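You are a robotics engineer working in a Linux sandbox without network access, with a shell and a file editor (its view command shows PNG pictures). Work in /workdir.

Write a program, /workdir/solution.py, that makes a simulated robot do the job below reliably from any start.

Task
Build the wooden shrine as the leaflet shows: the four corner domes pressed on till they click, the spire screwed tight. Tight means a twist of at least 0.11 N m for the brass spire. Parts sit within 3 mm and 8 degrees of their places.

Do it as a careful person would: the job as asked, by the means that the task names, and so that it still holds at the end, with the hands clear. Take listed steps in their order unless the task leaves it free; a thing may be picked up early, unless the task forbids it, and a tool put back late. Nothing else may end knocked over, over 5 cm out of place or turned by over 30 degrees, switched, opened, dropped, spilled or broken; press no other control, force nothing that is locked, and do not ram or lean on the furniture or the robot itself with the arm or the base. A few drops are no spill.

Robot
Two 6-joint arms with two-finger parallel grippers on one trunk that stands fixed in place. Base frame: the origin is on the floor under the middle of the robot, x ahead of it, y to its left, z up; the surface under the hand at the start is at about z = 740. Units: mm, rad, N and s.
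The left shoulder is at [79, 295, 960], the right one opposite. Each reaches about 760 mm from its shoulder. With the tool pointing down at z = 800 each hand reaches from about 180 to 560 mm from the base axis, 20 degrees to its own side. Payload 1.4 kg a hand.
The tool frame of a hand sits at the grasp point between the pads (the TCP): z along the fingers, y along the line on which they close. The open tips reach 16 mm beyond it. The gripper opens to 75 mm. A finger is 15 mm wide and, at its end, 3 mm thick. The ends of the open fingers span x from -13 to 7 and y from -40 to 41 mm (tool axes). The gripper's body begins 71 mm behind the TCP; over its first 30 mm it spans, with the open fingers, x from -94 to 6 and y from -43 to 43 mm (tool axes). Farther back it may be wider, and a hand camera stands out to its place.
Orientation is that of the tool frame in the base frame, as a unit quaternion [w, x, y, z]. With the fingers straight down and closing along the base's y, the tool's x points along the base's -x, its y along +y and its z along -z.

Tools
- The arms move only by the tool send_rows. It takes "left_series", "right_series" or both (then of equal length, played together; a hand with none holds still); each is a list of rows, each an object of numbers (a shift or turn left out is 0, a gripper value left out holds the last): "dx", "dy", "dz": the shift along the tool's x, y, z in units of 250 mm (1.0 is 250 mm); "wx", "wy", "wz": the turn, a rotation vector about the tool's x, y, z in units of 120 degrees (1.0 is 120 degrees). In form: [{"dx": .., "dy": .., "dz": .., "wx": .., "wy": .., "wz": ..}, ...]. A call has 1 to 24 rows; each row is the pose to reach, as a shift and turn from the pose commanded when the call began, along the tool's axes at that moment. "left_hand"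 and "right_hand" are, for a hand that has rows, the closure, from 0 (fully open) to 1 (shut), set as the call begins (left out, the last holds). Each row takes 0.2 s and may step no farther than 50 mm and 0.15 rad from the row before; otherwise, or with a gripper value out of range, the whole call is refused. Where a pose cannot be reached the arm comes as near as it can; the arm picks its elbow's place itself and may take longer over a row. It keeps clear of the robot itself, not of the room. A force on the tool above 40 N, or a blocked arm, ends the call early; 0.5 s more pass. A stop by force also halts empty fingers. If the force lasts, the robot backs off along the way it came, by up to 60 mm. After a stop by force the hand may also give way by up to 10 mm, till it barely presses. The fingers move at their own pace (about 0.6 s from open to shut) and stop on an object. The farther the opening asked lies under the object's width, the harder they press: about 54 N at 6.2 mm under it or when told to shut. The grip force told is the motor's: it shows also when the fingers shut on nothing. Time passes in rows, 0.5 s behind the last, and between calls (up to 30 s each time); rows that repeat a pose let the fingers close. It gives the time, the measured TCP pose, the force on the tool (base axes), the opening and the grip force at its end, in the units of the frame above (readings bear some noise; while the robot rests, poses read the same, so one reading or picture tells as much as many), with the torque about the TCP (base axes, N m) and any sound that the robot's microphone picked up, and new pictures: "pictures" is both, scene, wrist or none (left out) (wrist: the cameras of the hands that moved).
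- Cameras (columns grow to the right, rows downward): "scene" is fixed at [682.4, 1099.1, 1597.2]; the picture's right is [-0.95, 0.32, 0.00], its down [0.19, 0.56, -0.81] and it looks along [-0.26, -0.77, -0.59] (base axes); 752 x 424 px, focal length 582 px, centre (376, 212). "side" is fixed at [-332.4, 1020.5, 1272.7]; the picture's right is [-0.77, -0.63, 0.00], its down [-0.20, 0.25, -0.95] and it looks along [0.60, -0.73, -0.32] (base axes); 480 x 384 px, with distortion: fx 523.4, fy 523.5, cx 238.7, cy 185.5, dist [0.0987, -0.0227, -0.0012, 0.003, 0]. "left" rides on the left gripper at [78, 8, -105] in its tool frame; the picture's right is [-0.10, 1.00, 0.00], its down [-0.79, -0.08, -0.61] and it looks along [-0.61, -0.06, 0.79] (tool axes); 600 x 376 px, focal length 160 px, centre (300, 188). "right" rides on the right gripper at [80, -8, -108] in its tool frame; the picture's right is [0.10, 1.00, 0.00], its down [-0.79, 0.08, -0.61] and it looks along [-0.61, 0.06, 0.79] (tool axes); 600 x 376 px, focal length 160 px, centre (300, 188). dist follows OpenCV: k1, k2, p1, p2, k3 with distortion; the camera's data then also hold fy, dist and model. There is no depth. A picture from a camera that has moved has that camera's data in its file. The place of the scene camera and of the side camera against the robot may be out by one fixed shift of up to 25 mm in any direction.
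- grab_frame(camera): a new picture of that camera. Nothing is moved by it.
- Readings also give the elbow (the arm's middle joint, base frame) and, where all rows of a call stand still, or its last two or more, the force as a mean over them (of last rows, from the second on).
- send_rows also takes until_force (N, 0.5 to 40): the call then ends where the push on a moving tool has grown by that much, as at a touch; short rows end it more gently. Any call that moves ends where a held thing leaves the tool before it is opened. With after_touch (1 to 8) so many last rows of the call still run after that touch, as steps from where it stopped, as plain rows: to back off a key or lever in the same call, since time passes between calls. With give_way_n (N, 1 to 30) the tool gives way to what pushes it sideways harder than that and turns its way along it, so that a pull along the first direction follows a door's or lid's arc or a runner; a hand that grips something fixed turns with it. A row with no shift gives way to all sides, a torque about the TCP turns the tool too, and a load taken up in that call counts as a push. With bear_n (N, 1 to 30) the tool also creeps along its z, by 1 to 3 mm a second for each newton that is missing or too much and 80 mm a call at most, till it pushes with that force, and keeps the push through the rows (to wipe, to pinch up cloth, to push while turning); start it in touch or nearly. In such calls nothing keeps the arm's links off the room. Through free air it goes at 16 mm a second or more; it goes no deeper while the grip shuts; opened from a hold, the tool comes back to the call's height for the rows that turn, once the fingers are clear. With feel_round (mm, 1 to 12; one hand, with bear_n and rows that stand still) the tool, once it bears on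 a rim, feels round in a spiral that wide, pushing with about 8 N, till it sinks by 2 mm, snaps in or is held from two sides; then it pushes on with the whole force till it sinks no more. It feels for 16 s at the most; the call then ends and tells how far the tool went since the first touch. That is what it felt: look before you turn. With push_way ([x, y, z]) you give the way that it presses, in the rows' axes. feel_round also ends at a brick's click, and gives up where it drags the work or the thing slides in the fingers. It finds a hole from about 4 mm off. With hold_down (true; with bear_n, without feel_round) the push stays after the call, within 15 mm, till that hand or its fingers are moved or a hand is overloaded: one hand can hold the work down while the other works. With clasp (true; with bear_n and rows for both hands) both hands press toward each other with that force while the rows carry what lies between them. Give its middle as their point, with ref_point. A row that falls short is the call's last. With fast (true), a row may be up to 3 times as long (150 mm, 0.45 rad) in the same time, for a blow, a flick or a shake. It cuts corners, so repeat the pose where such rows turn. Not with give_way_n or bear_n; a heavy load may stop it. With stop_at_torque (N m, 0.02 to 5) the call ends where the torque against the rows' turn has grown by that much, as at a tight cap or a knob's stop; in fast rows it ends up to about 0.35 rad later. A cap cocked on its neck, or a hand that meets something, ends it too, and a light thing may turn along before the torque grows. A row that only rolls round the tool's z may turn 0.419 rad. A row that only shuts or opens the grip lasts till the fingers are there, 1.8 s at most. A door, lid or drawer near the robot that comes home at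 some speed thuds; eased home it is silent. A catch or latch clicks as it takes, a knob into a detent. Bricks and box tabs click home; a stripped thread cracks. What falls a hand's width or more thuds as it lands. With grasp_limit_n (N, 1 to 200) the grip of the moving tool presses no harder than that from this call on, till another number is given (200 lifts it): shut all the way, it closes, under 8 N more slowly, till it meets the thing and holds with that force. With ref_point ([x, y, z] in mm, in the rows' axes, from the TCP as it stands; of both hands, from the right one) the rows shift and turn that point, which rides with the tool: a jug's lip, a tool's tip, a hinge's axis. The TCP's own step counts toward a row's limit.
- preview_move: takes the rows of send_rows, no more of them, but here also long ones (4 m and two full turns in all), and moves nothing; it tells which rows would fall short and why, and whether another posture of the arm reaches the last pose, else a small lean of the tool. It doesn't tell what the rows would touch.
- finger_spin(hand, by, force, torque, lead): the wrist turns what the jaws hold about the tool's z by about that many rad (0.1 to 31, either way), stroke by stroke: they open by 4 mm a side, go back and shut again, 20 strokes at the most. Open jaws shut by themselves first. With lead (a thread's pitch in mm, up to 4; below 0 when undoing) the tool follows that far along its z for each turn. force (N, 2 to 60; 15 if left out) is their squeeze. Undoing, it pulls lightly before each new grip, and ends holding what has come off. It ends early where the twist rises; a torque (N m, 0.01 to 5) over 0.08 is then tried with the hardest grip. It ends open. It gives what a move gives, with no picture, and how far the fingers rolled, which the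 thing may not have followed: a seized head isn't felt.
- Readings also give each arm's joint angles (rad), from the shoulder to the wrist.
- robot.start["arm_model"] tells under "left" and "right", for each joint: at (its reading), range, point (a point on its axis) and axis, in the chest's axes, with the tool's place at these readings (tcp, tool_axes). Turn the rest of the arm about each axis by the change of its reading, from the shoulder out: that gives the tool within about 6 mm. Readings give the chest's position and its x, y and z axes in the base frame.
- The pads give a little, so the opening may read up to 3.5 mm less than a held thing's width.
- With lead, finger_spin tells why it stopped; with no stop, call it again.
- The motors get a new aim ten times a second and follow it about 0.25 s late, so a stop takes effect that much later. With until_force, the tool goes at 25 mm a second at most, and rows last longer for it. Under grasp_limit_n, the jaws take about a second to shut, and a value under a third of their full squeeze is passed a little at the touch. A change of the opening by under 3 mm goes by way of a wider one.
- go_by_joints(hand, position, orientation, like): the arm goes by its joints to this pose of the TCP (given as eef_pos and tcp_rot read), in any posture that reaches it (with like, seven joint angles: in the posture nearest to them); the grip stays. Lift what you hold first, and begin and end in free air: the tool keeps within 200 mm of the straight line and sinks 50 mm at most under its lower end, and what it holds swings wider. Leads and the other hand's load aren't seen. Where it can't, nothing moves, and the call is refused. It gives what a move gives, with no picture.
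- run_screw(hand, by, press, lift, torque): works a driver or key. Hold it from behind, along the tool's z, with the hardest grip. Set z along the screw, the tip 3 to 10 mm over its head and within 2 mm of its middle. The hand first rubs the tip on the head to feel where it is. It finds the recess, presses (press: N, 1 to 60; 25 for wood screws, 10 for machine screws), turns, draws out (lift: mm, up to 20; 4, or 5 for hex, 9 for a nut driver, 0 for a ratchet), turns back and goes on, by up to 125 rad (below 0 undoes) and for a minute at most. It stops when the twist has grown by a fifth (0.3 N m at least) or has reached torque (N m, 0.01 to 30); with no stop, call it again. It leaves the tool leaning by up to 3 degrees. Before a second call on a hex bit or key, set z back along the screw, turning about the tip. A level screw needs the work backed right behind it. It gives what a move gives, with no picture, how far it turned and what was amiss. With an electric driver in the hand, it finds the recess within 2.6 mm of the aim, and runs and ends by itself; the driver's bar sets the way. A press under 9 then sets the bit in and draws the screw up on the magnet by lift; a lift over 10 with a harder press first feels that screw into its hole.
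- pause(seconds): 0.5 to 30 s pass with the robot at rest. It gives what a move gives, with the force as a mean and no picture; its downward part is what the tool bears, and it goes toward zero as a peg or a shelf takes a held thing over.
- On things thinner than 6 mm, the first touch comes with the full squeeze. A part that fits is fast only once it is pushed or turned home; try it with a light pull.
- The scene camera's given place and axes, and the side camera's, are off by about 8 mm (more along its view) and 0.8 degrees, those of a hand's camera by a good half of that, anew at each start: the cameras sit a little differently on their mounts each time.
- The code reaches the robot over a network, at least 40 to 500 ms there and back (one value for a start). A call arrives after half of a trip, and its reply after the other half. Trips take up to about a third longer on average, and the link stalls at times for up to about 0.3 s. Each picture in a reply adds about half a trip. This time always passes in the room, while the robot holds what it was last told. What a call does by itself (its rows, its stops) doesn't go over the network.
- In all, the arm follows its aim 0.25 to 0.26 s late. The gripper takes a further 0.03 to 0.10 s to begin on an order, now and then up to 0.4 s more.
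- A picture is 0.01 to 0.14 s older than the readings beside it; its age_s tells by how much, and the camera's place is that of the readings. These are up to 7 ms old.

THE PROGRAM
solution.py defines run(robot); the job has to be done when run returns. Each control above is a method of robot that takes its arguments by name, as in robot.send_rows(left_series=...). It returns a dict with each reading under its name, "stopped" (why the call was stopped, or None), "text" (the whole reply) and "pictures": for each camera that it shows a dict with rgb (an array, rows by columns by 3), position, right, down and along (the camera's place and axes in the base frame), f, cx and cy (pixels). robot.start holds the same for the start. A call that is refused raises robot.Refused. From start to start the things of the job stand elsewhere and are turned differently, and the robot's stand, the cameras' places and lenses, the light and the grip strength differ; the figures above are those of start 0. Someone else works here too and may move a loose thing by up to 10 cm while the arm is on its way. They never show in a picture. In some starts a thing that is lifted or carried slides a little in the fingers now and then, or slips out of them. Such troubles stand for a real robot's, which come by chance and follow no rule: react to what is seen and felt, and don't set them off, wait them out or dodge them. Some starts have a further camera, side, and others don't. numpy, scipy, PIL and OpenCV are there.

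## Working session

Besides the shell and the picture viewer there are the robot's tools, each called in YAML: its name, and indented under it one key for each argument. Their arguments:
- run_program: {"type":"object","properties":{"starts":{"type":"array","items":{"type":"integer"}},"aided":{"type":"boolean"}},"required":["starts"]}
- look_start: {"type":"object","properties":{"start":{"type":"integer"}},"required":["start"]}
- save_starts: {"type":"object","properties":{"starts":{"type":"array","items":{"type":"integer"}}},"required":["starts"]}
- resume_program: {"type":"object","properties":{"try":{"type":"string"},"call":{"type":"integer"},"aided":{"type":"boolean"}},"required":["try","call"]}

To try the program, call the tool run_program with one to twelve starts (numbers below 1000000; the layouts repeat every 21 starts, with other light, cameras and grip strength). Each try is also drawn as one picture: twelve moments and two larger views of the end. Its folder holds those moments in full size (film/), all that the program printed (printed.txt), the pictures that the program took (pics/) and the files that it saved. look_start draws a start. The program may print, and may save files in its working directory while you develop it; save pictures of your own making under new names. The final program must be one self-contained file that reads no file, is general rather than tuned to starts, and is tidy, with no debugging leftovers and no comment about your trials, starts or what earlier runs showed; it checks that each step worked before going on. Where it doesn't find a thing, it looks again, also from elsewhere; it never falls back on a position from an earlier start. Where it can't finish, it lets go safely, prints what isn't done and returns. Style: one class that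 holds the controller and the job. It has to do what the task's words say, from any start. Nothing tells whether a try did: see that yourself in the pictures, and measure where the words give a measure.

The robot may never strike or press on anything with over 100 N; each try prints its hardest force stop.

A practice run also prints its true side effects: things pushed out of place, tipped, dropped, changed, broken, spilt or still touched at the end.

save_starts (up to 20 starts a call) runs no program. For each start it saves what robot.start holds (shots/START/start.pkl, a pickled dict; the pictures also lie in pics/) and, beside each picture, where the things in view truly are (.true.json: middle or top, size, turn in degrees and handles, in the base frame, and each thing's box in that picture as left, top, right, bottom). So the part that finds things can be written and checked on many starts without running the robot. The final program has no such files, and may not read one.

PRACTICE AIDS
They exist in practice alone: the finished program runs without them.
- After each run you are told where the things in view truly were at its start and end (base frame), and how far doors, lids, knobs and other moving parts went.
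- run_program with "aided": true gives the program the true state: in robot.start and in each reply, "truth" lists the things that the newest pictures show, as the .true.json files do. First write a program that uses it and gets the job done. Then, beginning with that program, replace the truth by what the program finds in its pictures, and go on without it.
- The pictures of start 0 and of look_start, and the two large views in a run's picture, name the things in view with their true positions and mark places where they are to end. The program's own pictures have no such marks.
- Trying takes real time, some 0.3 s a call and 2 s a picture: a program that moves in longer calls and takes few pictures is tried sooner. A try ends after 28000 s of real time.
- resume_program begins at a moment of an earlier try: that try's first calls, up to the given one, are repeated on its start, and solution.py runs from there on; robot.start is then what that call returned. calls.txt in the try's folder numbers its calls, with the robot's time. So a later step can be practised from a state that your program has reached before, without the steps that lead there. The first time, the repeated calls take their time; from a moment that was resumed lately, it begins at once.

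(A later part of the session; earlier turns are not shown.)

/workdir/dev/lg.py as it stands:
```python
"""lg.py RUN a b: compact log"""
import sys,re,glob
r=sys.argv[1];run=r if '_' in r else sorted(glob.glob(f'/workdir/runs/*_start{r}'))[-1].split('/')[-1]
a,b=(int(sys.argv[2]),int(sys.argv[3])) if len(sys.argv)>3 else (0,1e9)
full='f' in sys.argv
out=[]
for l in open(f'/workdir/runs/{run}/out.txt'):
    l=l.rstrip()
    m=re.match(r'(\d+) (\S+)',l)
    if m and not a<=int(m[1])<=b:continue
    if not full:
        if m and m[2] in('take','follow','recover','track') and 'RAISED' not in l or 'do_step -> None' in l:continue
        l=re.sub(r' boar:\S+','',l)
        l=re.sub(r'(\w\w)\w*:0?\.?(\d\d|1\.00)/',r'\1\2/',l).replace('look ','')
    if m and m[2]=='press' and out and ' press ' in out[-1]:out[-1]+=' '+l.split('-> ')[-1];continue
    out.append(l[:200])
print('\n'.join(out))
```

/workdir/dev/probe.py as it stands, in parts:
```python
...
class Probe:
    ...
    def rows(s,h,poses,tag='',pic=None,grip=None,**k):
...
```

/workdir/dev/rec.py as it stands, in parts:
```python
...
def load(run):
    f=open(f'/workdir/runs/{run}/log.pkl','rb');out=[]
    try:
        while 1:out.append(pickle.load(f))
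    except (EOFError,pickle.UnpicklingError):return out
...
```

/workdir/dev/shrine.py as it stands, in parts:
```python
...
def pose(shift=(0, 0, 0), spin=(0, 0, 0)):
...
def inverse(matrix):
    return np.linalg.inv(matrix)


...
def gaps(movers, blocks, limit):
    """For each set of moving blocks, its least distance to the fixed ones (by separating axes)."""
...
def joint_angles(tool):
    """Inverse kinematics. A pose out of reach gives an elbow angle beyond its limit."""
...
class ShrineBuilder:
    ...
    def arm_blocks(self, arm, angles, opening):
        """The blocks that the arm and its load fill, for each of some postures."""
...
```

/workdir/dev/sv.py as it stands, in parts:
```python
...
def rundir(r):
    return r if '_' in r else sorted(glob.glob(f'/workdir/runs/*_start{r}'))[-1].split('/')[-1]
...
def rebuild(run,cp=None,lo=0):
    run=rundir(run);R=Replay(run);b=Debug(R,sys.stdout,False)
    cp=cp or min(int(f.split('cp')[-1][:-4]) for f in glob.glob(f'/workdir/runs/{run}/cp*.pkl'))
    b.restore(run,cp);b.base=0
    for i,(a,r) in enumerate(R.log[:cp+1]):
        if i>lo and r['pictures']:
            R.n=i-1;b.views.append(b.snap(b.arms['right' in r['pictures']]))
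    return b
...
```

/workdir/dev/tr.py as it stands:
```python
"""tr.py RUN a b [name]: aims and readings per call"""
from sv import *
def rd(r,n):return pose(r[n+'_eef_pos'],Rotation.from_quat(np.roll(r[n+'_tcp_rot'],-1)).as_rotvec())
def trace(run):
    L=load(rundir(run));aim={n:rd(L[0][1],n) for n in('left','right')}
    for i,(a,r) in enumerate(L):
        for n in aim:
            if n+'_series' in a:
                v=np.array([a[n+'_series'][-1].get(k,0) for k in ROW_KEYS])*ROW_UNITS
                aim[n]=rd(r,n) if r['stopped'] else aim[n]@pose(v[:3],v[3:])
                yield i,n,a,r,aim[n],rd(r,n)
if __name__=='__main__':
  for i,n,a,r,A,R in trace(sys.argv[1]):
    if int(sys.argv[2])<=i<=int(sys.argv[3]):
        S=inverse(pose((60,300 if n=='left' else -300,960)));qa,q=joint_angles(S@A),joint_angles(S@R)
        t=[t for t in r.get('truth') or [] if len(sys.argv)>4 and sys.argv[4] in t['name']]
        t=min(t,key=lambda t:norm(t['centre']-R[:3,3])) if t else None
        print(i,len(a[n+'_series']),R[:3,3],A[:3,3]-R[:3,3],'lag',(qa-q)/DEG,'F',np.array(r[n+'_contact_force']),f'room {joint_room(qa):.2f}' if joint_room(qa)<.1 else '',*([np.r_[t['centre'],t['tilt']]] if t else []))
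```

```bash
cd /workdir/dev; python3 tr.py 10 257 282; python3 tr.py 8 378 384;  python3 tr.py 11 365 378; cat > t1.py <<'E'
from tr import *
for run,a,b in(('10',259,282),('8',378,383),('11',372,378),('6',478,483),('6',522,526)):
  for i,n,aa,r,A,R in trace(run):
    if a<=i<=b:
        S=inverse(pose((60,300 if n=='left' else -300,960)));qa,q=joint_angles(S@A),joint_angles(S@R)
        with np.printoptions(precision=2):print(run,i,n,qa,q,np.array(r[n+'_joint angles']))
E
python3 t1.py
```

```text
258 1 [363.9  99.  811.9] [ 0.3 -1.   0.1] lag [-0.2  0.2 -0.4  0.3  0.2  0.1] F [ 4.6 -1.6 -1.2] 
259 2 [362.9  98.5 812.1] [ 1.3 -0.5 -0.1] lag [-0.1  0.2 -0.4  0.1  0.2  0.1] F [-1.6  0.4 -0.2] 
260 6 [372.3 114.4 864.6] [2.8 0.  2.8] lag [ 0.1 -0.1 -0.7  0.4  0.2  0. ] F [ 0.5  0.2 -0.9] 
262 2 [373.3 114.9 864.7] [ 1.8 -0.5  2.7] lag [-0.1 -0.2 -0.5  0.3  0.1  0. ] F [-0.7 -1.3 -0.7] 
263 6 [382.9 130.3 917.4] [1.3 0.8 2.7] lag [ 0.1 -0.2 -0.4  0.3  0.2 -0. ] F [-2.5  1.  -1.3] 
264 2 [ 298.6 -371.1 1087.2] [ 0.1 -2.7  0.5] lag [-0.8  0.  -0.1 -0.1  0.5  0.6] F [-0.5  0.3 -1.3] 
265 6 [ 282.7 -364.5 1141.5] [-0.1  1.   1. ] lag [ 0.5 -0.1 -0.2  0.1 -0.4 -0.4] F [ 2.1 -0.1  4. ] room 0.06
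266 2 [383.3 130.9 917.7] [0.9 0.2 2.4] lag [-0.  -0.4 -0.2  0.1  0.2  0.1] F [-1.4 -0.7 -0.8] 
267 6 [391.8 146.8 970.2] [ 1.3  0.5 -0.2] lag [ 0.1  0.7 -1.   0.7  0.  -0.3] F [-3.3 -0.3 -1. ] room 0.10
268 2 [ 282.5 -364.  1141.9] [0.1 0.5 0.6] lag [ 0.3 -0.1 -0.1 -0.  -0.4 -0.3] F [-0.4 -0.2  0.8] room 0.06
269 6 [ 257.4 -353.7 1193.4] [ 1.2 -0.2  1. ] lag [ 0.2 -0.  -0.  -0.4 -0.2 -0.3] F [-2.  -0.2 -5.3] room 0.07
270 2 [392.1 147.  971.2] [ 1.   0.3 -1.2] lag [ 0.   0.5 -0.5  0.2  0.2 -0.2] F [-1.6 -0.8 -0.4] room 0.10
271 6 [ 400.5  163.2 1023.3] [ 0.2 -0.6  4.4] lag [ 0.  -0.2 -0.7  0.4 -0.3 -0.2] F [-3.3 -0.2 -2.8] room 0.06
272 2 [ 257.6 -353.5 1193.6] [ 1.  -0.4  0.8] lag [ 0.  -0.1  0.1 -0.4 -0.2 -0.2] F [-0.6 -1.3 -1.2] room 0.07
273 6 [ 225.3 -340.7 1236.3] [-1.6  0.5  2.3] lag [ 0.6 -0.6  0.  -0.3 -0.7 -0.5] F [ 0.6 -0.5 -1.9] room 0.07
274 2 [ 400.7  162.9 1023.5] [-0.  -0.3  4.2] lag [ 0.1 -0.2 -0.6  0.4 -0.4 -0.3] F [ 0.3 -0.8 -0.8] room 0.06
275 6 [ 401.2  180.7 1075.1] [1.2 0.6 4.8] lag [ 0.2 -0.1 -0.8  0.2 -0.4 -0.3] F [-5.8  0.4 -4.6] room 0.07
276 2 [ 223.9 -341.  1237. ] [-0.2  0.8  1.6] lag [ 1.2 -0.4  0.2 -0.4 -1.2 -0.9] F [ 0.4  0.4 -0.7] room 0.07
277 6 [ 218.7 -334.6 1239.8] [-32.6  10.6  29.3] lag [ 21.8   6.5 -20.   17.3 -17.5 -14.1] F [-0.5 -1.8 -2.3] room -0.29
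278 2 [ 218.4 -334.8 1239.2] [-32.3  10.8  29.9] lag [ 22.    6.7 -20.3  17.5 -17.7 -14.2] F [-0.4 -0.6 -0.6] room -0.29
279 6 [ 224.8 -329.9 1230.3] [-44.4  12.   40.9] lag [ 27.5   9.9 -29.6  25.1 -21.3 -19.3] F [-0.7 -0.4 -2. ] room -0.43
280 10 [ 298.1  373.6 1087.5] [0.6 0.2 0.2] lag [-0.2  0.1 -0.1 -0.1  0.4  0.2] F [ 1.9 -0.7  2.5] 
378 3 [535.5 -98.6 942.1] [-2.  -1.1 -7.4] lag [-0.1  0.7  0.3 -0.6 -0.1  0.3] F [-3.4  2.5  2.9] 
379 7 [533.9 -96.9 940.4] [-12.4   7.6 -40.5] lag [-0.2  1.2  1.4  4.6  0.1  0.3] F [ 3.3 -0.6  3.9] 
380 7 [537.6 -98.5 933.2] [-10.8   6.5 -42.1] lag [-0.2  1.4  1.   4.9  0.2 -0.3] F [ 1.8 -1.   3.3] 
381 1 [539.  -98.2 935.1] [-4.3  0.9 -6.8] lag [ 0.1 -0.4  0.3  2.1 -1.   0.4] F [-3.8  2.6  0. ] 
382 2 [539.1 -98.6 935. ] [-4.4  1.3 -6.7] lag [ 0.1 -0.4  0.5  1.6 -1.   0.4] F [-0.7  0.1 -0.9] 
383 2 [ 298.4 -373.1 1085.8] [ 0.3 -0.7  1.9] lag [-0.2  0.1 -0.6  0.3  0.1  0.3] F [ 0.7 -0.3 -0.8] 
384 6 [ 280.1 -367.6 1137.2] [-0.2 -0.9  1.9] lag [-0.1 -0.1 -0.3 -0.  -0.1  0.3] F [ 0.3  1.  -2.5] room 0.07
365 4 [ 255.9 -115.6  785.8] [ -4.8  -1.5 -19.3] lag [-0.6  1.9  1.2 -3.  -0.2  0.4] F [ 0.4 -0.5  0.4] 
366 2 [ 256.3 -116.5  779.9] [ -6.   -1.4 -22.9] lag [-0.7  2.2  1.4 -3.6 -0.1  0.3] F [ 1.1 -1.2  1.2] 
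368 2 [ 255.3 -115.8  773.3] [ -8.5  -2.5 -29.2] lag [-1.   2.8  1.8 -4.8 -0.3  0.7] F [-0.4 -0.3  0.2] 
369 1 [ 255.2 -115.8  773.3] [ -9.1  -3.  -35.1] lag [-1.3  3.5  2.2 -6.   0.1  1. ] F [0.5 0.9 0.7] 
370 1 [ 255.2 -115.8  773.3] [-10.8  -3.7 -41.2] lag [-1.5  4.1  2.5 -7.1  0.2  1.2] F [0.5 0.6 1.3] 
371 1 [ 255.2 -115.8  773.3] [-12.5  -4.3 -47.3] lag [-1.8  4.7  2.9 -8.3  0.2  1.4] F [0.1 0.4 0.4] 
372 2 [ 256.2 -118.   774.4] [-13.5  -2.1 -48.4] lag [-1.7  4.8  3.  -7.9  0.   1.5] F [ 1.1 -1.   2.7] 
373 3 [ 259.6 -121.4  798.4] [-11.1  -5.2 -37.2] lag [-1.6  2.3  4.8 -8.6  0.1  1.3] F [-0.1 -2.7 -2.5] 
374 1 [ 256.9 -119.1  799.9] [-12.3  -4.3 -40.1] lag [-1.7  2.6  5.  -8.9  0.1  1.8] F [ 2.6 -5.4 -1.3] 
376 2 [ 256.7 -117.5  799.4] [-12.1  -5.9 -39.6] lag [-1.8  2.6  4.8 -9.1  0.2  1.4] F [ 0.5 -1.1 -1. ] 
377 2 [ 300.  -373.7 1085.1] [-1.3 -0.1  2.6] lag [-0.3  0.  -0.7  0.7  0.3  0.3] F [ 0.6 -0.4  0.9] 
378 6 [ 280.4 -368.4 1134.3] [-0.7  0.   1.2] lag [-0.1 -0.1 -0.2  0.1  0.2  0.1] F [-1.   0.7 -4.3] room 0.05
10 259 left [-0.32  0.63  0.24 -0.78 -0.34  1.37] [-0.32  0.62  0.24 -0.78 -0.34  1.37] [0.32 0.62 0.   1.81 0.79 1.23 1.37]
10 260 left [-0.27  0.54  0.13 -0.57 -0.33  1.32] [-0.27  0.54  0.14 -0.58 -0.34  1.32] [0.27 0.54 0.   1.71 0.99 1.24 1.32]
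10 262 left [-0.27  0.54  0.13 -0.57 -0.33  1.32] [-0.27  0.54  0.14 -0.57 -0.34  1.32] [0.27 0.54 0.   1.71 0.99 1.24 1.31]
10 263 left [-0.22  0.49 -0.02 -0.36 -0.33  1.27] [-0.22  0.5  -0.02 -0.36 -0.33  1.27] [0.23 0.5  0.   1.55 1.21 1.24 1.27]
10 264 right [-0.3  -0.15 -0.05 -0.15  0.    0.  ] [-0.29 -0.15 -0.05 -0.15 -0.01 -0.01] [-0.29 -0.15  0.    1.52  1.42  1.58  0.01]
10 265 right [-0.27 -0.26 -0.17 -0.09 -0.03 -0.03] [-0.27 -0.26 -0.17 -0.1  -0.02 -0.02] [-0.27 -0.26  0.    1.4   1.48  1.59  0.02]
10 266 left [-0.22  0.49 -0.02 -0.36 -0.33  1.27] [-0.22  0.5  -0.02 -0.36 -0.33  1.27] [0.22 0.5  0.   1.55 1.21 1.24 1.27]
10 267 left [-0.18  0.5  -0.24 -0.13 -0.32  1.22] [-0.18  0.49 -0.22 -0.14 -0.32  1.23] [0.18 0.49 0.   1.35 1.43 1.25 1.22]
10 268 right [-0.27 -0.26 -0.17 -0.09 -0.03 -0.03] [-0.27 -0.26 -0.17 -0.09 -0.02 -0.02] [-0.27 -0.26  0.    1.4   1.48  1.59  0.02]
10 269 right [-0.23 -0.41 -0.24 -0.11 -0.05 -0.05] [-0.24 -0.41 -0.24 -0.1  -0.05 -0.04] [-0.23 -0.41  0.    1.33  1.47  1.62  0.05]
10 270 left [-0.18  0.5  -0.24 -0.13 -0.32  1.22] [-0.18  0.49 -0.23 -0.13 -0.32  1.22] [0.18 0.49 0.   1.34 1.44 1.25 1.22]
10 271 left [-0.12  0.39 -0.31 -0.09 -0.36  1.16] [-0.12  0.4  -0.3  -0.1  -0.36  1.16] [0.12 0.39 0.   1.28 1.47 1.21 1.16]
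10 272 right [-0.23 -0.41 -0.24 -0.11 -0.05 -0.05] [-0.24 -0.41 -0.24 -0.1  -0.05 -0.05] [-0.23 -0.41  0.    1.33  1.47  1.62  0.05]
10 273 right [-0.13 -0.55 -0.31 -0.1  -0.14 -0.11] [-0.14 -0.54 -0.31 -0.1  -0.13 -0.1 ] [-0.14 -0.54  0.    1.26  1.47  1.7   0.1 ]
10 274 left [-0.12  0.39 -0.31 -0.09 -0.36  1.16] [-0.12  0.4  -0.3  -0.1  -0.36  1.16] [0.12 0.39 0.   1.28 1.47 1.21 1.16]
10 275 left [-0.04  0.27 -0.33 -0.11 -0.42  1.09] [-0.05  0.27 -0.32 -0.11 -0.41  1.1 ] [0.05 0.27 0.   1.25 1.46 1.16 1.1 ]
10 276 right [-0.13 -0.55 -0.31 -0.1  -0.14 -0.11] [-0.15 -0.54 -0.32 -0.1  -0.12 -0.09] [-0.15 -0.55  0.    1.26  1.47  1.69  0.09]
10 277 right [ 0.28 -0.41 -0.71  0.26 -0.45 -0.39] [-0.1  -0.53 -0.36 -0.05 -0.15 -0.14] [-0.1  -0.53  0.    1.2   1.53  1.72  0.14]
10 278 right [ 0.28 -0.41 -0.71  0.26 -0.45 -0.39] [-0.11 -0.53 -0.36 -0.05 -0.14 -0.14] [-0.1  -0.53  0.    1.21  1.52  1.72  0.14]
10 279 right [ 0.39 -0.33 -0.86  0.4  -0.51 -0.51] [-0.09 -0.51 -0.35 -0.04 -0.14 -0.17] [-0.09 -0.51  0.    1.22  1.53  1.71  0.17]
10 280 left [ 0.3  -0.15 -0.05 -0.15 -0.   -0.  ] [ 0.3  -0.15 -0.05 -0.15 -0.01 -0.  ] [-0.3  -0.15  0.    1.52  1.42  1.56 -0.  ]
8 378 left [-0.68  0.69  0.21 -2.35 -0.1  -0.08] [-0.68  0.68  0.21 -2.34 -0.1  -0.08] [ 0.68  0.68  0.    1.78 -0.77  1.47 -0.08]
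8 379 left [-0.68  0.68  0.22 -2.19 -0.08 -0.06] [-0.68  0.66  0.19 -2.27 -0.08 -0.07] [ 0.68  0.66  0.    1.77 -0.7   1.49 -0.07]
8 380 left [-0.69  0.74  0.24 -2.32 -0.07 -0.09] [-0.68  0.71  0.22 -2.41 -0.07 -0.09] [ 0.68  0.71  0.    1.79 -0.84  1.5  -0.09]
8 381 left [-0.67  0.7   0.21 -2.34 -0.1  -0.08] [-0.68  0.71  0.21 -2.38 -0.09 -0.08] [ 0.68  0.7   0.    1.78 -0.81  1.48 -0.08]
8 382 left [-0.67  0.7   0.21 -2.34 -0.1  -0.08] [-0.68  0.71  0.2  -2.37 -0.09 -0.08] [ 0.68  0.7   0.    1.77 -0.8   1.48 -0.08]
8 383 right [-0.3  -0.15 -0.05 -0.15 -0.    0.  ] [-0.3  -0.15 -0.04 -0.15 -0.   -0.01] [-0.3  -0.15  0.    1.53  1.42  1.57  0.01]
11 372 left [-1.21  1.   -0.22 -0.74 -0.12 -1.8 ] [-1.18  0.92 -0.27 -0.61 -0.12 -1.82] [ 1.18  0.92  0.    1.3   0.96  1.45 -1.82]
11 373 left [-1.2   0.95 -0.26 -0.66 -0.12 -1.81] [-1.18  0.91 -0.34 -0.51 -0.12 -1.83] [ 1.18  0.9   0.    1.23  1.06  1.45 -1.83]
11 374 left [-1.21  0.93 -0.22 -0.69 -0.12 -1.8 ] [-1.18  0.88 -0.31 -0.53 -0.12 -1.83] [ 1.18  0.89  0.    1.26  1.04  1.45 -1.83]
11 376 left [-1.21  0.93 -0.22 -0.69 -0.12 -1.8 ] [-1.18  0.88 -0.31 -0.53 -0.12 -1.82] [ 1.18  0.89  0.    1.26  1.04  1.45 -1.82]
11 377 right [-0.3  -0.15 -0.05 -0.15 -0.    0.  ] [-0.3  -0.15 -0.04 -0.16 -0.01 -0.01] [-0.3  -0.15  0.    1.53  1.41  1.58  0.01]
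11 378 right [-0.3  -0.26 -0.15 -0.09 -0.    0.  ] [-0.3  -0.25 -0.15 -0.09 -0.   -0.  ] [-0.3  -0.25  0.    1.42  1.48  1.57  0.  ]
6 478 right [ 1.04  0.58  0.86 -2.25  0.07  0.04] [ 0.98  0.46  0.81 -2.03  0.06  0.08] [ 0.98  0.46  0.    2.38 -0.46  1.51 -0.08]
6 479 right [ 1.04  0.58  0.86 -2.25  0.07  0.04] [ 0.98  0.46  0.81 -2.03  0.06  0.08] [ 0.98  0.46  0.    2.38 -0.46  1.51 -0.08]
6 480 right [ 1.02  0.32  0.98 -2.11  0.09  0.06] [ 0.97  0.21  0.89 -1.87  0.07  0.09] [ 0.97  0.21  0.    2.46 -0.3   1.5  -0.09]
6 482 left [ 0.3  -0.15 -0.05 -0.15 -0.   -0.  ] [ 0.31 -0.16 -0.06 -0.14 -0.   -0.01] [-0.31 -0.15  0.    1.51  1.44  1.57 -0.01]
6 483 left [ 0.31 -0.29 -0.14 -0.1   0.   -0.01] [ 0.32 -0.28 -0.15 -0.09  0.   -0.02] [-0.32 -0.28  0.    1.42  1.48  1.57 -0.02]
6 522 left [-0.68  0.18  1.08 -2.74 -0.36 -0.04] [-0.68  0.17  1.08 -2.73 -0.35 -0.03] [ 0.68  0.16  0.    2.65 -1.16  1.22 -0.03]
6 523 left [-0.61 -0.02  1.25 -2.73 -0.44 -0.04] [-0.6  -0.04  1.25 -2.72 -0.43 -0.04] [ 0.6  -0.04  0.    2.82 -1.14  1.14 -0.04]
6 524 left [ 0.3  -0.15 -0.05 -0.15 -0.   -0.  ] [ 0.31 -0.15 -0.06 -0.14 -0.   -0.  ] [-0.31 -0.15  0.    1.51  1.43  1.57 -0.  ]
6 525 left [ 0.3  -0.15 -0.05 -0.15 -0.   -0.  ] [ 0.31 -0.15 -0.06 -0.14 -0.   -0.  ] [-0.31 -0.15  0.    1.51  1.43  1.57 -0.  ]
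6 526 left [ 0.31 -0.29 -0.14 -0.1   0.   -0.01] [ 0.33 -0.28 -0.15 -0.09 -0.   -0.02] [-0.33 -0.28  0.    1.42  1.48  1.57 -0.01]
```

```bash
cd /workdir/dev; cat > t1.py <<'E'
from tr import *
import re,collections
C=collections.Counter();rows=[]
for d in sorted(glob.glob('/workdir/runs/0[12]*_start*')):
  run=d.split('/')[-1]
  if not os.path.exists(d+'/log.pkl'):continue
  try:
   for i,n,aa,r,A,R in trace(run):
    ls=[l for l in r['text'].splitlines() if not re.match(r'(left|right|clock|chest|heard)',l)]
    for l in ls:
        k=re.sub(r'[-\d.]+','#',l)[:150];C[k]+=1
        if 'short' in l or 'reach' in l:
            S=inverse(pose((60,300 if n=='left' else -300,960)));rows.append((run,i,n,joint_angles(S@A),joint_angles(S@R),l))
  except Exception as e:print(run,e)
for k,v in C.most_common(30):print(v,k)
pickle.dump(rows,open('short.pkl','wb'))
E
python3 t1.py
```

```text
010_start0 'left_eef_pos'
011_start0 'left_eef_pos'
012_start0 'left_eef_pos'
013_start0 'left_eef_pos'
014_start0 'left_eef_pos'
015_start1 'left_eef_pos'
015_start5 'left_eef_pos'
1265 stops so far: #
2 stopped in row # (left hand): the arm was blocked; the commanded pose is now the measured one
1 stopped in row # (right hand): the arm was blocked; the commanded pose is now the measured one
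1 stopped in row # (left hand): the held thing left the tool; the commanded pose is now the measured one
```

```bash
cd /workdir/dev; cat > t1.py <<'E'
from tr import *
L=load(rundir('11'));print(L[371][1]['text'][:1500]);print(L[371][1].keys())
rows=[]
for d in sorted(glob.glob('/workdir/runs/0[12]*_start*')):
  run=d.split('/')[-1]
  if not os.path.exists(d+'/log.pkl') or run<'016':continue
  for i,n,aa,r,A,R in trace(run):
    S=inverse(pose((60,300 if n=='left' else -300,960)));qa,q=joint_angles(S@A),joint_angles(S@R)
    rows.append((run,i,n,qa,q,np.array(r[n+'_contact_force']),r[n+'_opening']))
pickle.dump(rows,open('short.pkl','wb'))
last=None
for run,i,n,qa,q,F,o in rows:
    if np.abs(qa-q)[:3].max()>2.0*DEG:
        if last!=(run,i-1) and last!=(run,i-2):
          with np.printoptions(precision=2):print(run,i,n,qa,((qa-q)/DEG).round(1),F.round())
        last=run,i
E
python3 t1.py
```

```text
clock: 664.6
left_eef_pos: [255.2, -115.8, 773.3]
left_tcp_rot: [-0.007, 0.995, 0.071, -0.066]
left_contact_force: [0.1, 0.4, 0.4]
left_torque: [0.04, -0.04, 0.02]
left_opening: 35.6
left_gripper_force: 0.0
left_joint angles: [1.18, 0.923, 0.0, 1.302, 0.972, 1.449, -1.822]
left_elbow: [148.0, 86.9, 1119.0]
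left hand out of reach, approached as far as the arm can: row 1 (row 1: the arm would meet the robot's body; short by 6.0 mm and 0.0 rad)
right_eef_pos: [300.7, -373.9, 1084.1]
right_tcp_rot: [0.17, 0.15, 0.974, -0.029]
right_contact_force: [-0.3, -0.4, -0.6]
right_torque: [-0.05, -0.03, -0.03]
right_opening: 23.5
right_gripper_force: 0.1
right_joint angles: [-0.293, -0.145, 0.0, 1.531, 1.41, 1.58, 0.012]
right_elbow: [43.2, -295.1, 1221.0]
left joints allow a turn about the tool's z of: [0.175, 0.0]
chest position: [0.1, -0.0, 960.0]
chest axes: [[1.0, 0.0, 0.0], [0.0, 1.0, 0.0], [0.0, 0.0, 1.0]]
dict_keys(['stopped', 'text', 'clock', 'left_eef_pos', 'left_tcp_rot', 'left_contact_force', 'left_torque', 'left_opening', 'left_gripper_force', 'left_joint angles', 'left_elbow', 'left hand out of reach, approached as far as the arm can', 'right_eef_pos', 'right_tcp_rot', 'right_contact_force', 'right_torque', 'right_opening', 'right_gripper_force', 'right_joint angles', 'right_elbow', "left joints allow a turn about the tool's z of", 'chest position', 'chest axes', 'truth', 'pictures'])
017_start17 27 left [ 0.23  0.68 -0.85 -0.14 -0.16 -0.47] [-0.1 -0.9  2.7 -1.2 -0.5 -0.1] [-3. -2. -0.]
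019_start8 10 left [-0.72  0.81 -0.93 -0.35 -0.27 -0.58] [ 0.2  0.9 -2.   1.4 -0.5 -0.3] [ 2. -2.  1.]
019_start8 39 right [-0.04  0.99 -1.14 -0.18 -0.18 -0.45] [ 0.1 -1.   2.3 -1.6 -0.4 -0.2] [-4.  0. -2.]
020_start0 151 right [ 0.56  1.27 -1.18 -0.55  0.6   0.92] [ 2.   1.5  0.   2.6 -5.4  1.3] [-6. -4. -1.]
020_start0 334 right [ 0.49  0.95 -0.5  -0.95  0.58  0.8 ] [-0.1  0.6  2.1 -3.1  2.2 -0.7] [8. 3. 6.]
020_start0 388 right [ 0.48  0.95 -0.5  -0.96  0.59  0.83] [-0.3  0.7  2.1 -4.   1.9  0.1] [3. 2. 8.]
020_start0 669 right [ 0.5   0.96 -0.51 -0.95  0.53  0.87] [-0.5  2.3 -0.8 -2.   1.2  1.6] [3. 2. 6.]
020_start8 39 right [-0.04  0.99 -1.14 -0.18 -0.18 -0.45] [ 0.2 -1.1  2.5 -1.4 -0.3 -0.2] [-2. -1. -1.]
020_start8 45 right [ 0.21  1.01 -0.98 -0.28  0.24  0.82] [-0.1  1.6 -2.7  1.6  0.3  0.3] [-4. -0. -1.]
020_start8 523 left [-0.29  1.06 -1.02 -0.35 -0.43 -1.02] [-0.   1.6 -3.   1.7 -0.5 -0.3] [ 1. -1.  0.]
022_start0 134 left [-0.53  1.03 -0.72 -0.52  0.07  0.53] [-0.1  1.  -2.2  1.3  0.1 -0. ] [-9.  5. -2.]
022_start0 155 right [ 0.45  1.13 -1.13 -0.37  0.64  1.04] [-0.2 -1.2  2.7 -1.1  0.7  0.1] [ 1. -1. -1.]
022_start0 161 right [ 0.44  1.07 -0.98 -0.48  0.65  1.04] [-0.  -1.7  2.5 -1.8  0.4 -0.1] [-5. -2. -2.]
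022_start0 171 right [ 0.44  1.21 -1.18 -0.37  0.65  1.05] [ 0.7  2.   0.   3.4 -1.5  0.3] [-3. -1.  3.]
022_start0 176 right [ 0.44  0.94 -0.65 -0.71  0.66  1.06] [ 0.4  2.6 -3.9  3.8 -0.4  1.3] [12.  3.  3.]
022_start0 195 right [ 0.44  1.06 -0.94 -0.5   0.65  1.05] [ 0.7  3.4 -7.3  4.6 -0.7  1. ] [ 0.  0. -0.]
022_start4 157 right [ 0.4   1.15 -1.16 -0.27  0.41  0.83] [ 0.   2.1 -3.6  1.5  0.5  0.1] [8. 2. 0.]
022_start4 173 left [-0.8   1.03 -0.65 -0.92 -0.5  -0.67] [-0.1  1.6 -2.4  1.  -0.2 -0.3] [-2.  3.  0.]
022_start7 73 left [ 0.21  1.32 -1.07 -1.25  0.5   0.29] [ 0.2  1.4 -2.3  1.5  0.1  0.3] [-7. -2.  0.]
022_start7 269 left [ 0.21  0.98 -0.94 -0.23  0.06  0.29] [-0.1  1.5 -2.2  1.3  0.4  0.1] [0. 1. 0.]
022_start7 287 right [ 0.5   1.05 -1.06 -0.26  0.27  0.74] [-0.2  1.4 -2.3  1.4  0.2  0.3] [-10.  -5.  -3.]
022_start8 2 left [-0.79  0.77 -0.86 -0.24  0.09  0.25] [ 0.4  1.5 -2.2  0.9  0.  -0.3] [-2.  2. -2.]
023_start0 35 right [-0.25  1.   -0.95 -0.33  0.25  0.76] [-0.2  1.3 -2.3  1.3  0.5 -0.2] [-13.   4.  -4.]
023_start10 35 right [-0.2   1.01 -1.   -0.2   0.16  0.69] [-0.3  0.9 -2.1  1.2  0.2 -0.2] [-10.   2.  -3.]
023_start10 108 right [-0.08  1.04 -0.98 -0.34  0.31  0.81] [ 0.1 -1.1  2.7 -1.6  0.1  0.1] [11. -1.  1.]
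023_start10 179 right [ 0.59  1.13 -1.01 -0.4   0.47  0.89] [ 0.1  2.6 -2.4  2.3 -0.7  0.5] [-9. -5. -1.]
023_start10 277 right [ 0.28 -0.41 -0.71  0.26 -0.45 -0.39] [ 21.8   6.5 -20.   17.3 -17.5 -14.1] [-0. -2. -2.]
023_start11 12 left [-0.37  0.73 -0.65 -0.37 -0.66 -1.11] [ 0.2  1.2 -2.3  1.4 -0.2 -0.6] [11. -3.  4.]
023_start11 366 left [-1.19  0.95 -0.25 -0.65 -0.12 -1.82] [-0.7  2.2  1.4 -3.6 -0.1  0.3] [ 1. -1.  1.]
023_start11 380 left [-1.21  0.93 -0.22 -0.69 -0.12 -1.8 ] [-1.8  2.6  4.8 -9.1  0.2  1.4] [ 1.  0. -1.]
023_start11 384 left [-1.21  0.93 -0.22 -0.69 -0.12 -1.8 ] [-1.8  2.6  4.9 -9.1  0.2  1.4] [-0. -0. -1.]
023_start11 388 left [-1.21  0.93 -0.22 -0.69 -0.12 -1.8 ] [-1.8  2.6  4.9 -9.2  0.2  1.4] [ 1. -0. -1.]
023_start11 392 left [-1.21  0.93 -0.22 -0.69 -0.12 -1.8 ] [-1.8  2.7  4.8 -9.   0.2  1.4] [ 1. -0. -1.]
023_start12 6 left [-1.14  0.81 -0.95 -0.29  0.43  0.84] [-0.4  1.5 -2.4  1.6  0.4  0.3] [ 0. -2.  1.]
023_start12 488 right [ 0.08  0.47 -0.11 -0.4   0.89  1.45] [ 0.3  0.5  2.4 -2.4 -1.5 -0.9] [ 2. -2.  5.]
023_start12 492 right [ 0.08  0.47 -0.11 -0.41  0.9   1.46] [ 0.3  0.5  2.4 -2.1 -1.2 -0.2] [ 4. -2.  8.]
023_start12 498 right [ 0.08  0.49 -0.11 -0.41  0.9   1.46] [ 0.3  2.   0.8 -0.6 -0.5  0.1] [-2. -1.  7.]
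023_start13 110 right [ 0.41  1.02 -1.01 -0.45  0.01  0.11] [ 0.   1.8 -2.3  2.1  0.1 -0.1] [-11.  -5.  -3.]
023_start13 177 right [ 0.35  1.18 -0.98 -0.61  0.4   0.9 ] [ 0.1  2.3 -2.5  3.4  0.2  0.2] [-11.  -3.  -1.]
023_start13 189 right [-0.55  1.06 -1.05 -0.37  0.42  1.02] [ 0.   2.1 -3.   2.2  0.4 -0.3] [-10.   7.  -2.]
023_start13 211 right [-0.13  0.93 -0.98 -0.38 -0.44 -0.83] [ 0.3  1.6 -2.8  1.6 -0.5 -0.3] [-9.  0. -3.]
023_start5 489 right [ 0.35  0.76 -0.54 -0.62  0.8   1.09] [ 0.2 -0.1  2.7 -1.8 -0.9  0. ] [ 4. -1.  4.]
023_start6 12 left [-0.69  0.85 -0.99 -0.18 -0.39 -0.79] [ 0.2  1.4 -2.1  1.3 -0.4 -0.4] [ 4. -3.  4.]
023_start6 464 right [ 0.92  0.58  0.5  -0.92  0.48  1.5 ] [ 1.9  2.2  2.3 -5.2  1.2 -0.5] [ 0. -0.  1.]
023_start6 484 right [ 1.02  0.32  0.98 -2.11  0.09  0.06] [  3.6   6.7   5.1 -13.6   0.6  -2. ] [0. 2. 0.]
023_start6 488 right [ 0.94 -0.06  0.97 -1.68  0.09  0.11] [  2.5   2.6   8.5 -12.8   1.6  -1.6] [0. 1. 0.]
023_start6 492 right [ 0.88 -0.32  0.81 -1.23  0.08  0.15] [  1.7  -2.3  10.7 -10.2   2.5  -1.1] [ 1.  0. -0.]
023_start6 504 right [-0.3  -0.15 -0.05 -0.15  0.    0.  ] [-12.6  -4.5  15.1  -6.4   4.9   2.7] [-1.  0. -2.]
023_start8 52 left [-0.12  0.87 -0.7  -0.47  0.22  0.55] [-0.1  1.4 -2.2  1.2 -0.  -0.2] [ 1. -0.  1.]
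023_start8 392 left [-0.68  0.71  0.23 -2.25 -0.09 -0.03] [-0.1  2.   1.1  4.3  0.3  0.4] [-4.  3.  5.]
023_start8 395 left [-0.67  0.74  0.25 -2.26 -0.1  -0.08] [-0.   2.   1.7  6.2  0.3  0.1] [ 1. -0.  5.]
023_start8 415 left [-0.67  0.73  0.25 -2.31 -0.09 -0.08] [ 0.   2.2  1.5  3.8  0.7 -0. ] [ 1. -1.  3.]
023_start8 484 right [ 0.35  0.49  0.89 -1.37 -0.49  1.55] [-0.3  2.4  0.  -1.5  0.2 -0.2] [-0.  1.  3.]
023_start8 506 right [ 0.75  0.3   1.04 -2.64 -0.73 -0.12] [-0.4  2.2  0.8  4.6  0.4 -0.6] [-2. -1.  3.]
023_start9 121 right [ 0.61  1.02 -0.96 -0.47 -0.39 -0.82] [-0.3  1.3 -2.1  0.9 -0.3 -0.2] [-10.  -7.  -3.]
```

```bash
cd /workdir/dev; cat > t1.py <<'E'
from tr import *
last=None
for d in sorted(glob.glob('/workdir/runs/0[12]*_start*')):
  run=d.split('/')[-1]
  if not os.path.exists(d+'/log.pkl') or run<'016':continue
  for i,n,aa,r,A,R in trace(run):
    for l in r['text'].splitlines():
      if 'out of reach' in l:
        S=inverse(pose((60,300 if n=='left' else -300,960)));qa=joint_angles(S@A)
        if not(last and last[0]==run and i-last[1]<6):
          with np.printoptions(precision=2):print(run,i,n,qa,A[:3,3].round(),l.split('can: ')[1][:140])
        last=run,i
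E
python3 t1.py; grep -rl preview_move *.py | head
```

```text
020_start0 151 right [ 0.56  1.27 -1.18 -0.55  0.6   0.92] [553.  84. 864.] row 2 (row 2: the arm is stretched; short by 8.0 mm and 0.035 rad)
020_start0 179 right [ 0.48  1.24 -1.11 -0.74  0.73  0.84] [572.  61. 874.] row 9 (row 9: joint 4 at its end (1 is at the shoulder); short by 5.0 mm and 0.035 rad)
020_start0 203 right [ 0.77  1.54 -1.18 -0.15 -0.18  0.93] [627. 156. 710.] row 4 (row 4: the arm is stretched; short by 4.0 mm and 0.017 rad)
020_start0 209 right [ 0.53  1.27 -1.16 -0.69  0.71  0.87] [555.  83. 872.] row 4 (row 4: joint 4 at its end (1 is at the shoulder); short by 7.0 mm and 0.052 rad)
020_start0 233 right [ 0.76  1.49 -1.18 -0.15 -0.14  0.94] [597. 127. 741.] row 4 (row 4: the arm can't take that pose from this posture; short by 4.0 mm and 0.017 rad)
020_start0 272 right [ 0.49  0.92 -0.47 -0.97  0.61  0.79] [526.  24. 856.] row 1 (row 1: joint 4 at its end (1 is at the shoulder); short by 8.0 mm and 0.035 rad)
023_start10 277 right [ 0.28 -0.41 -0.71  0.26 -0.45 -0.39] [ 186. -324. 1269.] row 2 (row 2: joint 4 at its end (1 is at the shoulder); short by 10.0 mm and 0.0 rad)
023_start11 365 left [-1.19  0.93 -0.26 -0.62 -0.12 -1.82] [ 251. -117.  766.] row 3 (row 3: the arm would meet the robot's body; short by 5.0 mm and 0.0 rad)
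023_start6 205 left [-1.23  0.8  -0.19 -1.07 -0.17 -0.29] [ 218. -190.  822.] row 19 (row 19: the arm would meet the robot's body; short by 4.0 mm and 0.0 rad)
023_start6 461 right [ 0.9   0.56  0.47 -0.86  0.46  1.5 ] [214. -49. 766.] row 4 (row 4: the arm would meet the robot's body; short by 7.0 mm and 0.0 rad)
023_start6 494 right [-0.3  -0.15 -0.05 -0.15  0.    0.  ] [ 299. -374. 1088.] row 10 (row 10: joint 4 at its end (1 is at the shoulder); short by 10.0 mm and 0.052 rad)
023_start6 504 right [-0.3  -0.15 -0.05 -0.15  0.    0.  ] [ 299. -374. 1088.] row 1 (row 1: joint 4 at its end (1 is at the shoulder); short by 40.0 mm and 0.105 rad)
```

```bash
cd /workdir/dev; cat > t1.py <<'E'
from tr import *
b=rebuild('11',None,9999)
for a in b.arms:a.errors[:]=0;a.held=None
out=[]
for d in sorted(glob.glob('/workdir/runs/02*_start*')):
  run=d.split('/')[-1]
  for i,n,aa,r,A,R in trace(run):
    if R[0,3]>330:continue
    arm=b.arms[n=='right'];q=joint_angles(inverse(arm.shoulder)@R)
    B=b.arm_blocks(arm,q[None],r[n+'_opening'])[0]
    g=gaps(B[:,None],BENCH,60)
    if g.min()<25 or "robot's body" in r['text']:print(run,i,n,R[:3,3],g.argmin(),g.min().round(1),'HIT'*("robot's body" in r['text']))
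E
python3 t1.py | awk '{k=$1 $(NF) int($(NF-1)/2)} k!=p{print} {p=k}' | head -70
```

```text
020_start8 65 right [ 302.4 -440.3  826.7] 5 18.8 
020_start8 88 right [302.5  13.3 830.5] 5 17.4 
020_start8 119 right [272.5 -49.2 829.4] 5 11.5 
020_start8 120 right [272.1 -48.7 829.7] 5 11.2 
020_start8 121 right [254.7 -16.8 828.8] 5 16.0 
020_start8 122 right [254.7 -16.8 828.9] 5 16.1 
020_start8 123 right [ 264.1 -453.9  821.4] 5 10.5 
020_start8 125 right [ 273.  -457.4  780.6] 5 10.7 
020_start8 126 right [ 271.7 -454.2  779. ] 5 9.8 
020_start8 127 right [ 271.6 -454.2  778.9] 5 9.7 
020_start8 128 right [ 273.4 -454.5  772.8] 5 11.4 
020_start8 130 right [ 271.9 -454.2  791.7] 5 12.1 
020_start8 131 right [ 272.1 -453.4  791.7] 5 12.3 Traceback (most recent call last):
  File "/workdir/dev/t1.py", line 7, in <module>
    for i,n,aa,r,A,R in trace(run):
                        ~~~~~^^^^^
  File "/workdir/dev/tr.py", line 5, in trace
    L=load(rundir(run));aim={n:rd(L[0][1],n) for n in('left','right')}
  File "/workdir/dev/rec.py", line 14, in load
    f=open(f'/workdir/runs/{run}/log.pkl','rb');out=[]
FileNotFoundError: [Errno 2] No such file or directory: '/workdir/runs/021_start0/log.pkl'
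```

```bash
cd /workdir/dev; sed -i "s#runs/02\*_start#runs/02[23]*_start#" t1.py; python3 t1.py | awk '{k=$1 $(NF) ~ /HIT/; g=($NF=="HIT")?$(NF-1):$NF} ($NF=="HIT" && k!=p)|| (g<14 && int(g/3)!=pg){print} {p=k;pg=int(g/3)}' | head -50
```

```text
022_start1 68 right [ 271.5 -322.2  827.4] 5 6.8 
022_start3 92 right [ 257.4 -246.   825.2] 5 11.6 
022_start3 97 left [291.6  36.8 829.5] 5 11.2 
022_start4 65 right [294.7   0.1 823.5] 5 13.5 
022_start7 99 left [205.9  80.  892.8] 8 10.6 
022_start7 110 right [208.6 -91.7 835.2] 6 13.6 
022_start7 142 left [206.8  78.9 893.8] 8 11.6 
022_start7 247 left [211.   50.3 855.2] 8 7.7 
022_start7 273 left [207.   78.9 893.5] 8 11.8 
022_start8 89 right [ 263.3 -454.3  825.2] 5 10.1 
022_start8 91 right [ 270.2 -455.7  783. ] 5 7.8 
022_start8 96 right [ 272.2 -453.4  794. ] 5 9.5 
023_start10 244 left [206.  -19.2 779.6] 5 9.5 
023_start11 365 left [ 255.9 -115.6  785.8] 9 16.8 HIT
023_start15 202 left [ 279.4 -155.3  807.8] 2 12.2 
023_start6 205 left [ 220.6 -188.3  826.3] 9 21.7 HIT
023_start6 461 right [219.3 -50.5 773.4] 7 5.3 HIT
023_start6 468 right [218.9 -50.3 772.9] 7 9.8 
023_start6 470 right [220.1 -50.1 797.7] 7 11.0 
023_start8 473 right [256.1 -86.8 771.9] 5 9.8 
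023_start8 475 right [255.4 -86.2 762. ] 5 8.2 
023_start8 515 right [ 286.1 -104.7  967.2] 5 -2.8 
023_start8 516 right [ 285.7 -104.8  968.2] 5 -3.1 
023_start8 517 right [ 236.9 -104.8  979.1] 5 -9.1 
023_start9 638 right [287.7 124.6 828.7] 5 6.7 
```

```bash
cd /workdir/dev; python3 lg.py 14 0 14 f| cut -c1-150; python3 lg.py 2 55 68 f | cut -c1-150 | tail -12;  python3 sv.py 14 1-13 s=0.8
```

```text
3 identify [v3] plinth [ 560. -140.  749.] -> <0.68 621 [ 551.7 -134.7  761.6] y-2 t6.8>
5 identify [v5] plinth [530. 250. 749.] -> <0.16 946 [501.6 223.  719.3] y85 t16.8>
5 identify [v5] plinth [ 590. -110.  749.] -> <0.90 393 [ 549.4 -121.7  770. ] y1 t4.2>
5 identify [v5] plinth [770. 460. 749.] -> <0.23 318 [778.6 502.4 759.5] y2 t0.4>
7 identify [v7] plinth [ 530. -140.  749.] -> <0.65 663 [ 542.4 -134.3  766.8] y2 t8.7>
9 identify [v9] plinth [ 560. -140.  749.] -> <0.68 664 [ 545.3 -136.   769.7] y-2 t6.4>
11 identify [v11] plinth [530. 250. 749.] -> <0.29 390 [577.  205.8 754.8] y91 t6.3>
11 identify [v11] plinth [590. -80. 749.] -> <0.67 182 [ 581.4 -131.   771.6] y178 t3.5>
11 identify [v11] plinth [440. 520. 749.] -> <0.21 716 [437.  537.3 759.2] y179 t5.8>
13 identify [v13] plinth [ 530. -170.  749.] -> <0.55 937 [ 550.3 -142.7  754.6] y90 t4.5>
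13 FAIL the plinth was not found
13 == end cpu 11 clock 24.90
62 identify [v62 v60 v38 v44] seat [ 621.9 -144.5  749. ] -> <0.69 1180 [ 607.7 -144.8  751.2] y144 t0.7>
62 identify [v62 v60 v38 v44] large tier [ 621.9 -144.5  749. ] -> <0.21 1431 [ 629.3 -154.1  779.6] y-126 t178.6>
62 identify [v62 v60 v38 v44] middle tier [ 621.9 -144.5  749. ] -> <0.27 1173 [ 616.6 -140.5  781.1] y-36 t179.1>
62 identify [v62 v60 v38 v44] small tier [ 621.9 -144.5  749. ] -> <0.42 922 [ 607.5 -144.6  780.6] y-36 t179.5>
65 look l plin:0.00/0.0/0.0 roof:0.63/1.3/0.1
67 look l roof:0.83/1.6/0.2
67 identify [v67 v65 v55 v53] seat [585.9 305.5 740. ] -> <0.07 1109 [573.5 308.  760.1] y144 t90.0>
67 identify [v67 v65 v55 v53] large tier [585.9 305.5 740. ] -> <0.25 1846 [593.4 293.2 744.5] y161 t3.2>
67 identify [v67 v65 v55 v53] middle tier [585.9 305.5 740. ] -> <0.36 1209 [604.9 305.4 760. ] y-108 t179.2>
67 identify [v67 v65 v55 v53] small tier [585.9 305.5 740. ] -> <0.75 1296 [588.8 309.6 744.8] y160 t9.9 loose>
67 FAIL no place to look from
67 == end cpu 53 clock 138.70
```

View /workdir/v/a.png

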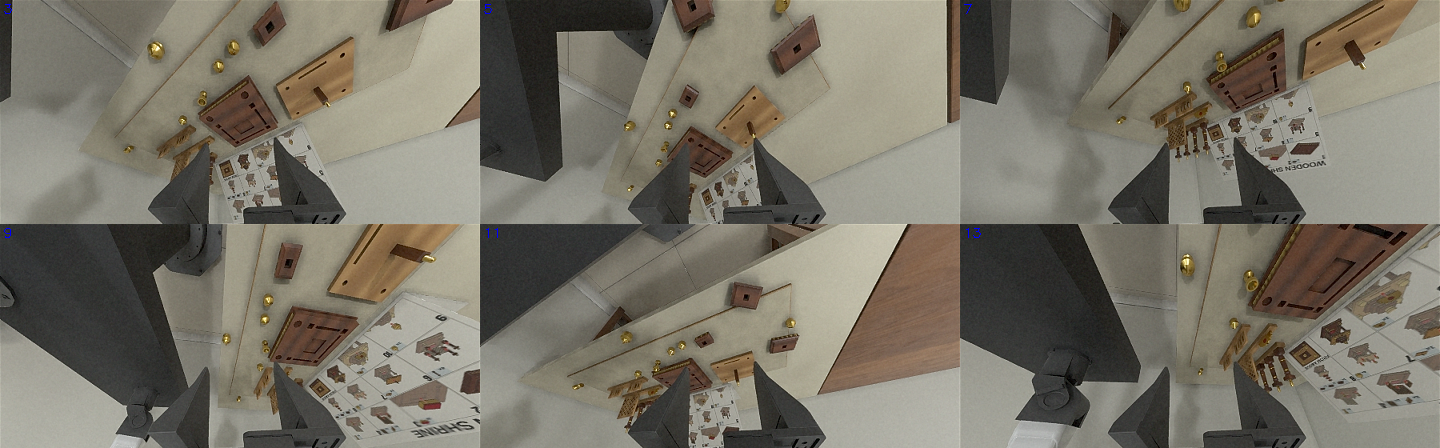

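```bash
cd /workdir/dev; python3 lg.py 13 0 60 f| grep -v -e 'tier \[' -e 'seat \['| cut -c1-130 | head -50; python3 lg.py 13 118 150 | cut -c1-130; python3 - <<'E'
from sv import *
for r in ('13','2'):
  L=load(rundir(r))
  for t in L[0][1]['truth']:
    if 'plinth' in t['name'] or 'roof' in t['name'] or 'tier' in t['name']:print(r,{k:t[k] for k in t if k in('name','centre','turn','tilt','yaw')})
E
```

```text
3 identify [v3] plinth [ 470. -110.  749.] -> <0.86 767 [ 481.5 -124.9  754.3] y1 t2.7>
3 track v3 plin:0.88/5.0/2.8
5 track v5 plin:0.88/2.1/0.3
7 track v7 plin:0.80/2.4/0.6
9 track v9 plin:0.77/1.4/0.2
11 track v11 plin:0.84/3.1/0.5
13 track v13 plin:0.85/1.5/0.1
16 identify [v16] plinth [ 500. -110.  749.] -> <0.94 871 [ 500.5 -103.   759.6] y0 t5.8>
16 track v16 plin:0.95/35.4/5.8
18 track v18 plin:0.94/1.0/0.4
20 track v20 plin:0.86/4.7/0.5
22 track v22 plin:0.94/1.1/0.2
24 track v24 plin:0.92/2.6/0.2
26 track v26 plin:0.88/1.0/0.2
28 look r plin:0.96/7.9/0.5
30 look r plin:0.87/1.2/0.3
32 look r plin:0.80/1.9/0.3
32 identify [v32 v30 v28 v9] board [ 490.  -369.5  740. ] -> <0.75 4556 [ 433.7 -111.2  740.2] y0 t0.7>
32 track v32 boar:0.70/2.0/0.4
32 track v30 boar:0.86/1.1/0.4
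32 track v28 boar:0.85/1.3/0.2
32 track v9 boar:0.74/1.1/0.2
32 register board-2 [ 433.7 -111.   740. ] y0 t0.0 -> None
32 identify [v26 v13 v24 v11] leaflet [ 724.  -150.1  739.8] -> <0.54 971 [ 626.3 -144.2  740.7] y-3 t0.5>
32 identify [v24 v26 v18 v20] plinth [ 465.6 -127.2  749. ] -> <0.89 3739 [ 462.4 -108.3  748.9] y0 t0.4>
32 track v24 plin:0.93/0.4/0.3
32 track v26 plin:0.87/0.6/0.2
32 track v18 plin:0.94/0.8/0.2
32 track v20 plin:0.86/0.5/0.1
32 register plinth-3 [ 462.4 -108.3  748.9] y0 t0.4 -> None
34 look r boar:0.93/1.3/0.2
36 look r boar:0.60/1.1/0.4
38 look r plin:0.86/0.9/0.2 boar:0.87/1.7/0.3
41 look r plin:0.93/2.0/0.2 boar:0.90/0.3/0.1
43 look r plin:0.88/1.2/0.1 boar:0.78/0.5/0.1
45 look r plin:0.87/9.8/0.8 boar:0.00/0.0/0.0
48 look l plin:0.79/8.6/0.6
50 look l plin:0.85/5.8/0.4
52 look l plin:0.00/0.0/0.0
54 look l plin:0.00/0.0/0.0
54 identify [v48 v50 v52 v36] roof [517.4  96.6 749. ] -> <0.53 2067 [505.8  95.8 751.3] y0 t1.0>
54 track v48 roof:0.66/3.2/0.5
54 track v50 roof:0.76/3.5/0.2
54 track v52 roof:0.76/8.6/1.0
54 track v36 roof:0.61/2.4/0.2
54 register roof10 [505.8  95.8 751.3] y0 t1.0 -> None
56 look l plin:0.00/0.0/0.0 roof:0.00/0.0/0.0
58 look l plin:0.64/1.3/0.2 roof:0.72/3.2/0.2
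60 look l plin:0.00/0.0/0.0 roof:0.78/0.8/0.2
118 l pl00/0.0/0.0 ro78/1.4/0.2
120 l pl00/0.0/0.0 ro70/0.4/0.1
123 r pl25/0.0/0.0 ro62/0.2/0.0
125 r pl23/0.0/0.0 ro00/0.0/0.0
125 identify [v123 v125 v107 v105] seat [ 322.3 -273.1  749. ] -> <0.68 1325 [ 326.8 -275.4  752.2] y175 t0.2>
125 register seat0 [ 326.8 -275.4  752.2] y175 t0.2 -> None
125 == surveyed cpu 140 clock 376.90
125 == step 0 seat cpu 140 clock 376.90
125 plan seat0 -> <right w50 c6.3 last=True [ 504.3 -100.7  795.7] y180 t4.1 lean14>
127 r pl38/0.0/0.0 ro84/0.4/0.1 se70/0.4/0.1
129 r pl22/0.0/0.0 ro78/0.4/0.1 se69/0.3/0.5
133 r pl25/0.0/0.0 ro79/0.2/0.0 se74/0.5/0.9
135 r pl24/0.0/0.0 ro73/0.8/0.1 se78/0.1/0.2
138 r pl25/0.0/0.0 ro73/0.3/0.0 se78/0.1/0.3
140 stir seat True -1.2,-1.1,1.1 -2.2,-0.2,-4.4
141 r pl27/0.0/0.0 ro74/0.3/0.0 se80/0.1/0.1
144 aside 3.0 above -3.7 angle 1.0
145 r pl16/0.0/0.0 ro74/0.4/0.0 se68/6.3/4.1
145 aside 1.9 above -5.2 angle 4.1
145 do_step RAISED the seat does not sit right
147 plan seat0 -> None
147 do_step RAISED the seat is out of reach
147 plan seat0 -> None
147 do_step RAISED the seat is out of reach
147 plan seat0 -> None
147 do_step RAISED the seat is out of reach
147 plan seat0 -> None
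147 do_step RAISED the seat is out of reach
147 plan seat0 -> None
147 do_step RAISED the seat is out of reach
147 plan seat0 -> None
147 do_step RAISED the seat is out of reach
147 plan seat0 -> None
147 do_step RAISED the seat is out of reach
147 SKIP the seat could not be fitted
147 == step 1 back screen cpu 145 clock 410.40
147 plan back screen1 -> <right w6 c6.5 last=True [ 548.4 -101.2  794.6] y180 t4.1 lean32>
149 r pl00/0.0/0.0 ro00/0.0/0.0 ba74/0.2/0.3
13 {'name': 'shrine plinth', 'centre': [479.0, -110.0, 766.0], 'yaw': -90.0, 'tilt': 0}
13 {'name': 'shrine roof', 'centre': [520.0, 95.0, 791.0], 'yaw': -90.0, 'tilt': 0}
13 {'name': 'large tower tier', 'centre': [664.0, 192.0, 750.0], 'yaw': -56.0, 'tilt': 0}
13 {'name': 'middle tower tier', 'centre': [421.0, 247.0, 759.0], 'yaw': -30.0, 'tilt': 0}
13 {'name': 'small tower tier', 'centre': [405.0, 116.0, 759.0], 'yaw': 56.0, 'tilt': 0}
2 {'name': 'shrine plinth', 'centre': [378.0, -118.0, 762.0], 'yaw': -85.0, 'tilt': 3}
2 {'name': 'shrine roof', 'centre': [570.0, 95.0, 791.0], 'yaw': -90.0, 'tilt': 0}
2 {'name': 'large tower tier', 'centre': [679.0, 231.0, 756.0], 'yaw': 28.0, 'tilt': 8}
2 {'name': 'middle tower tier', 'centre': [315.0, 212.0, 755.0], 'yaw': 66.0, 'tilt': 9}
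2 {'name': 'small tower tier', 'centre': [583.0, 314.0, 755.0], 'yaw': 70.0, 'tilt': 10}
```

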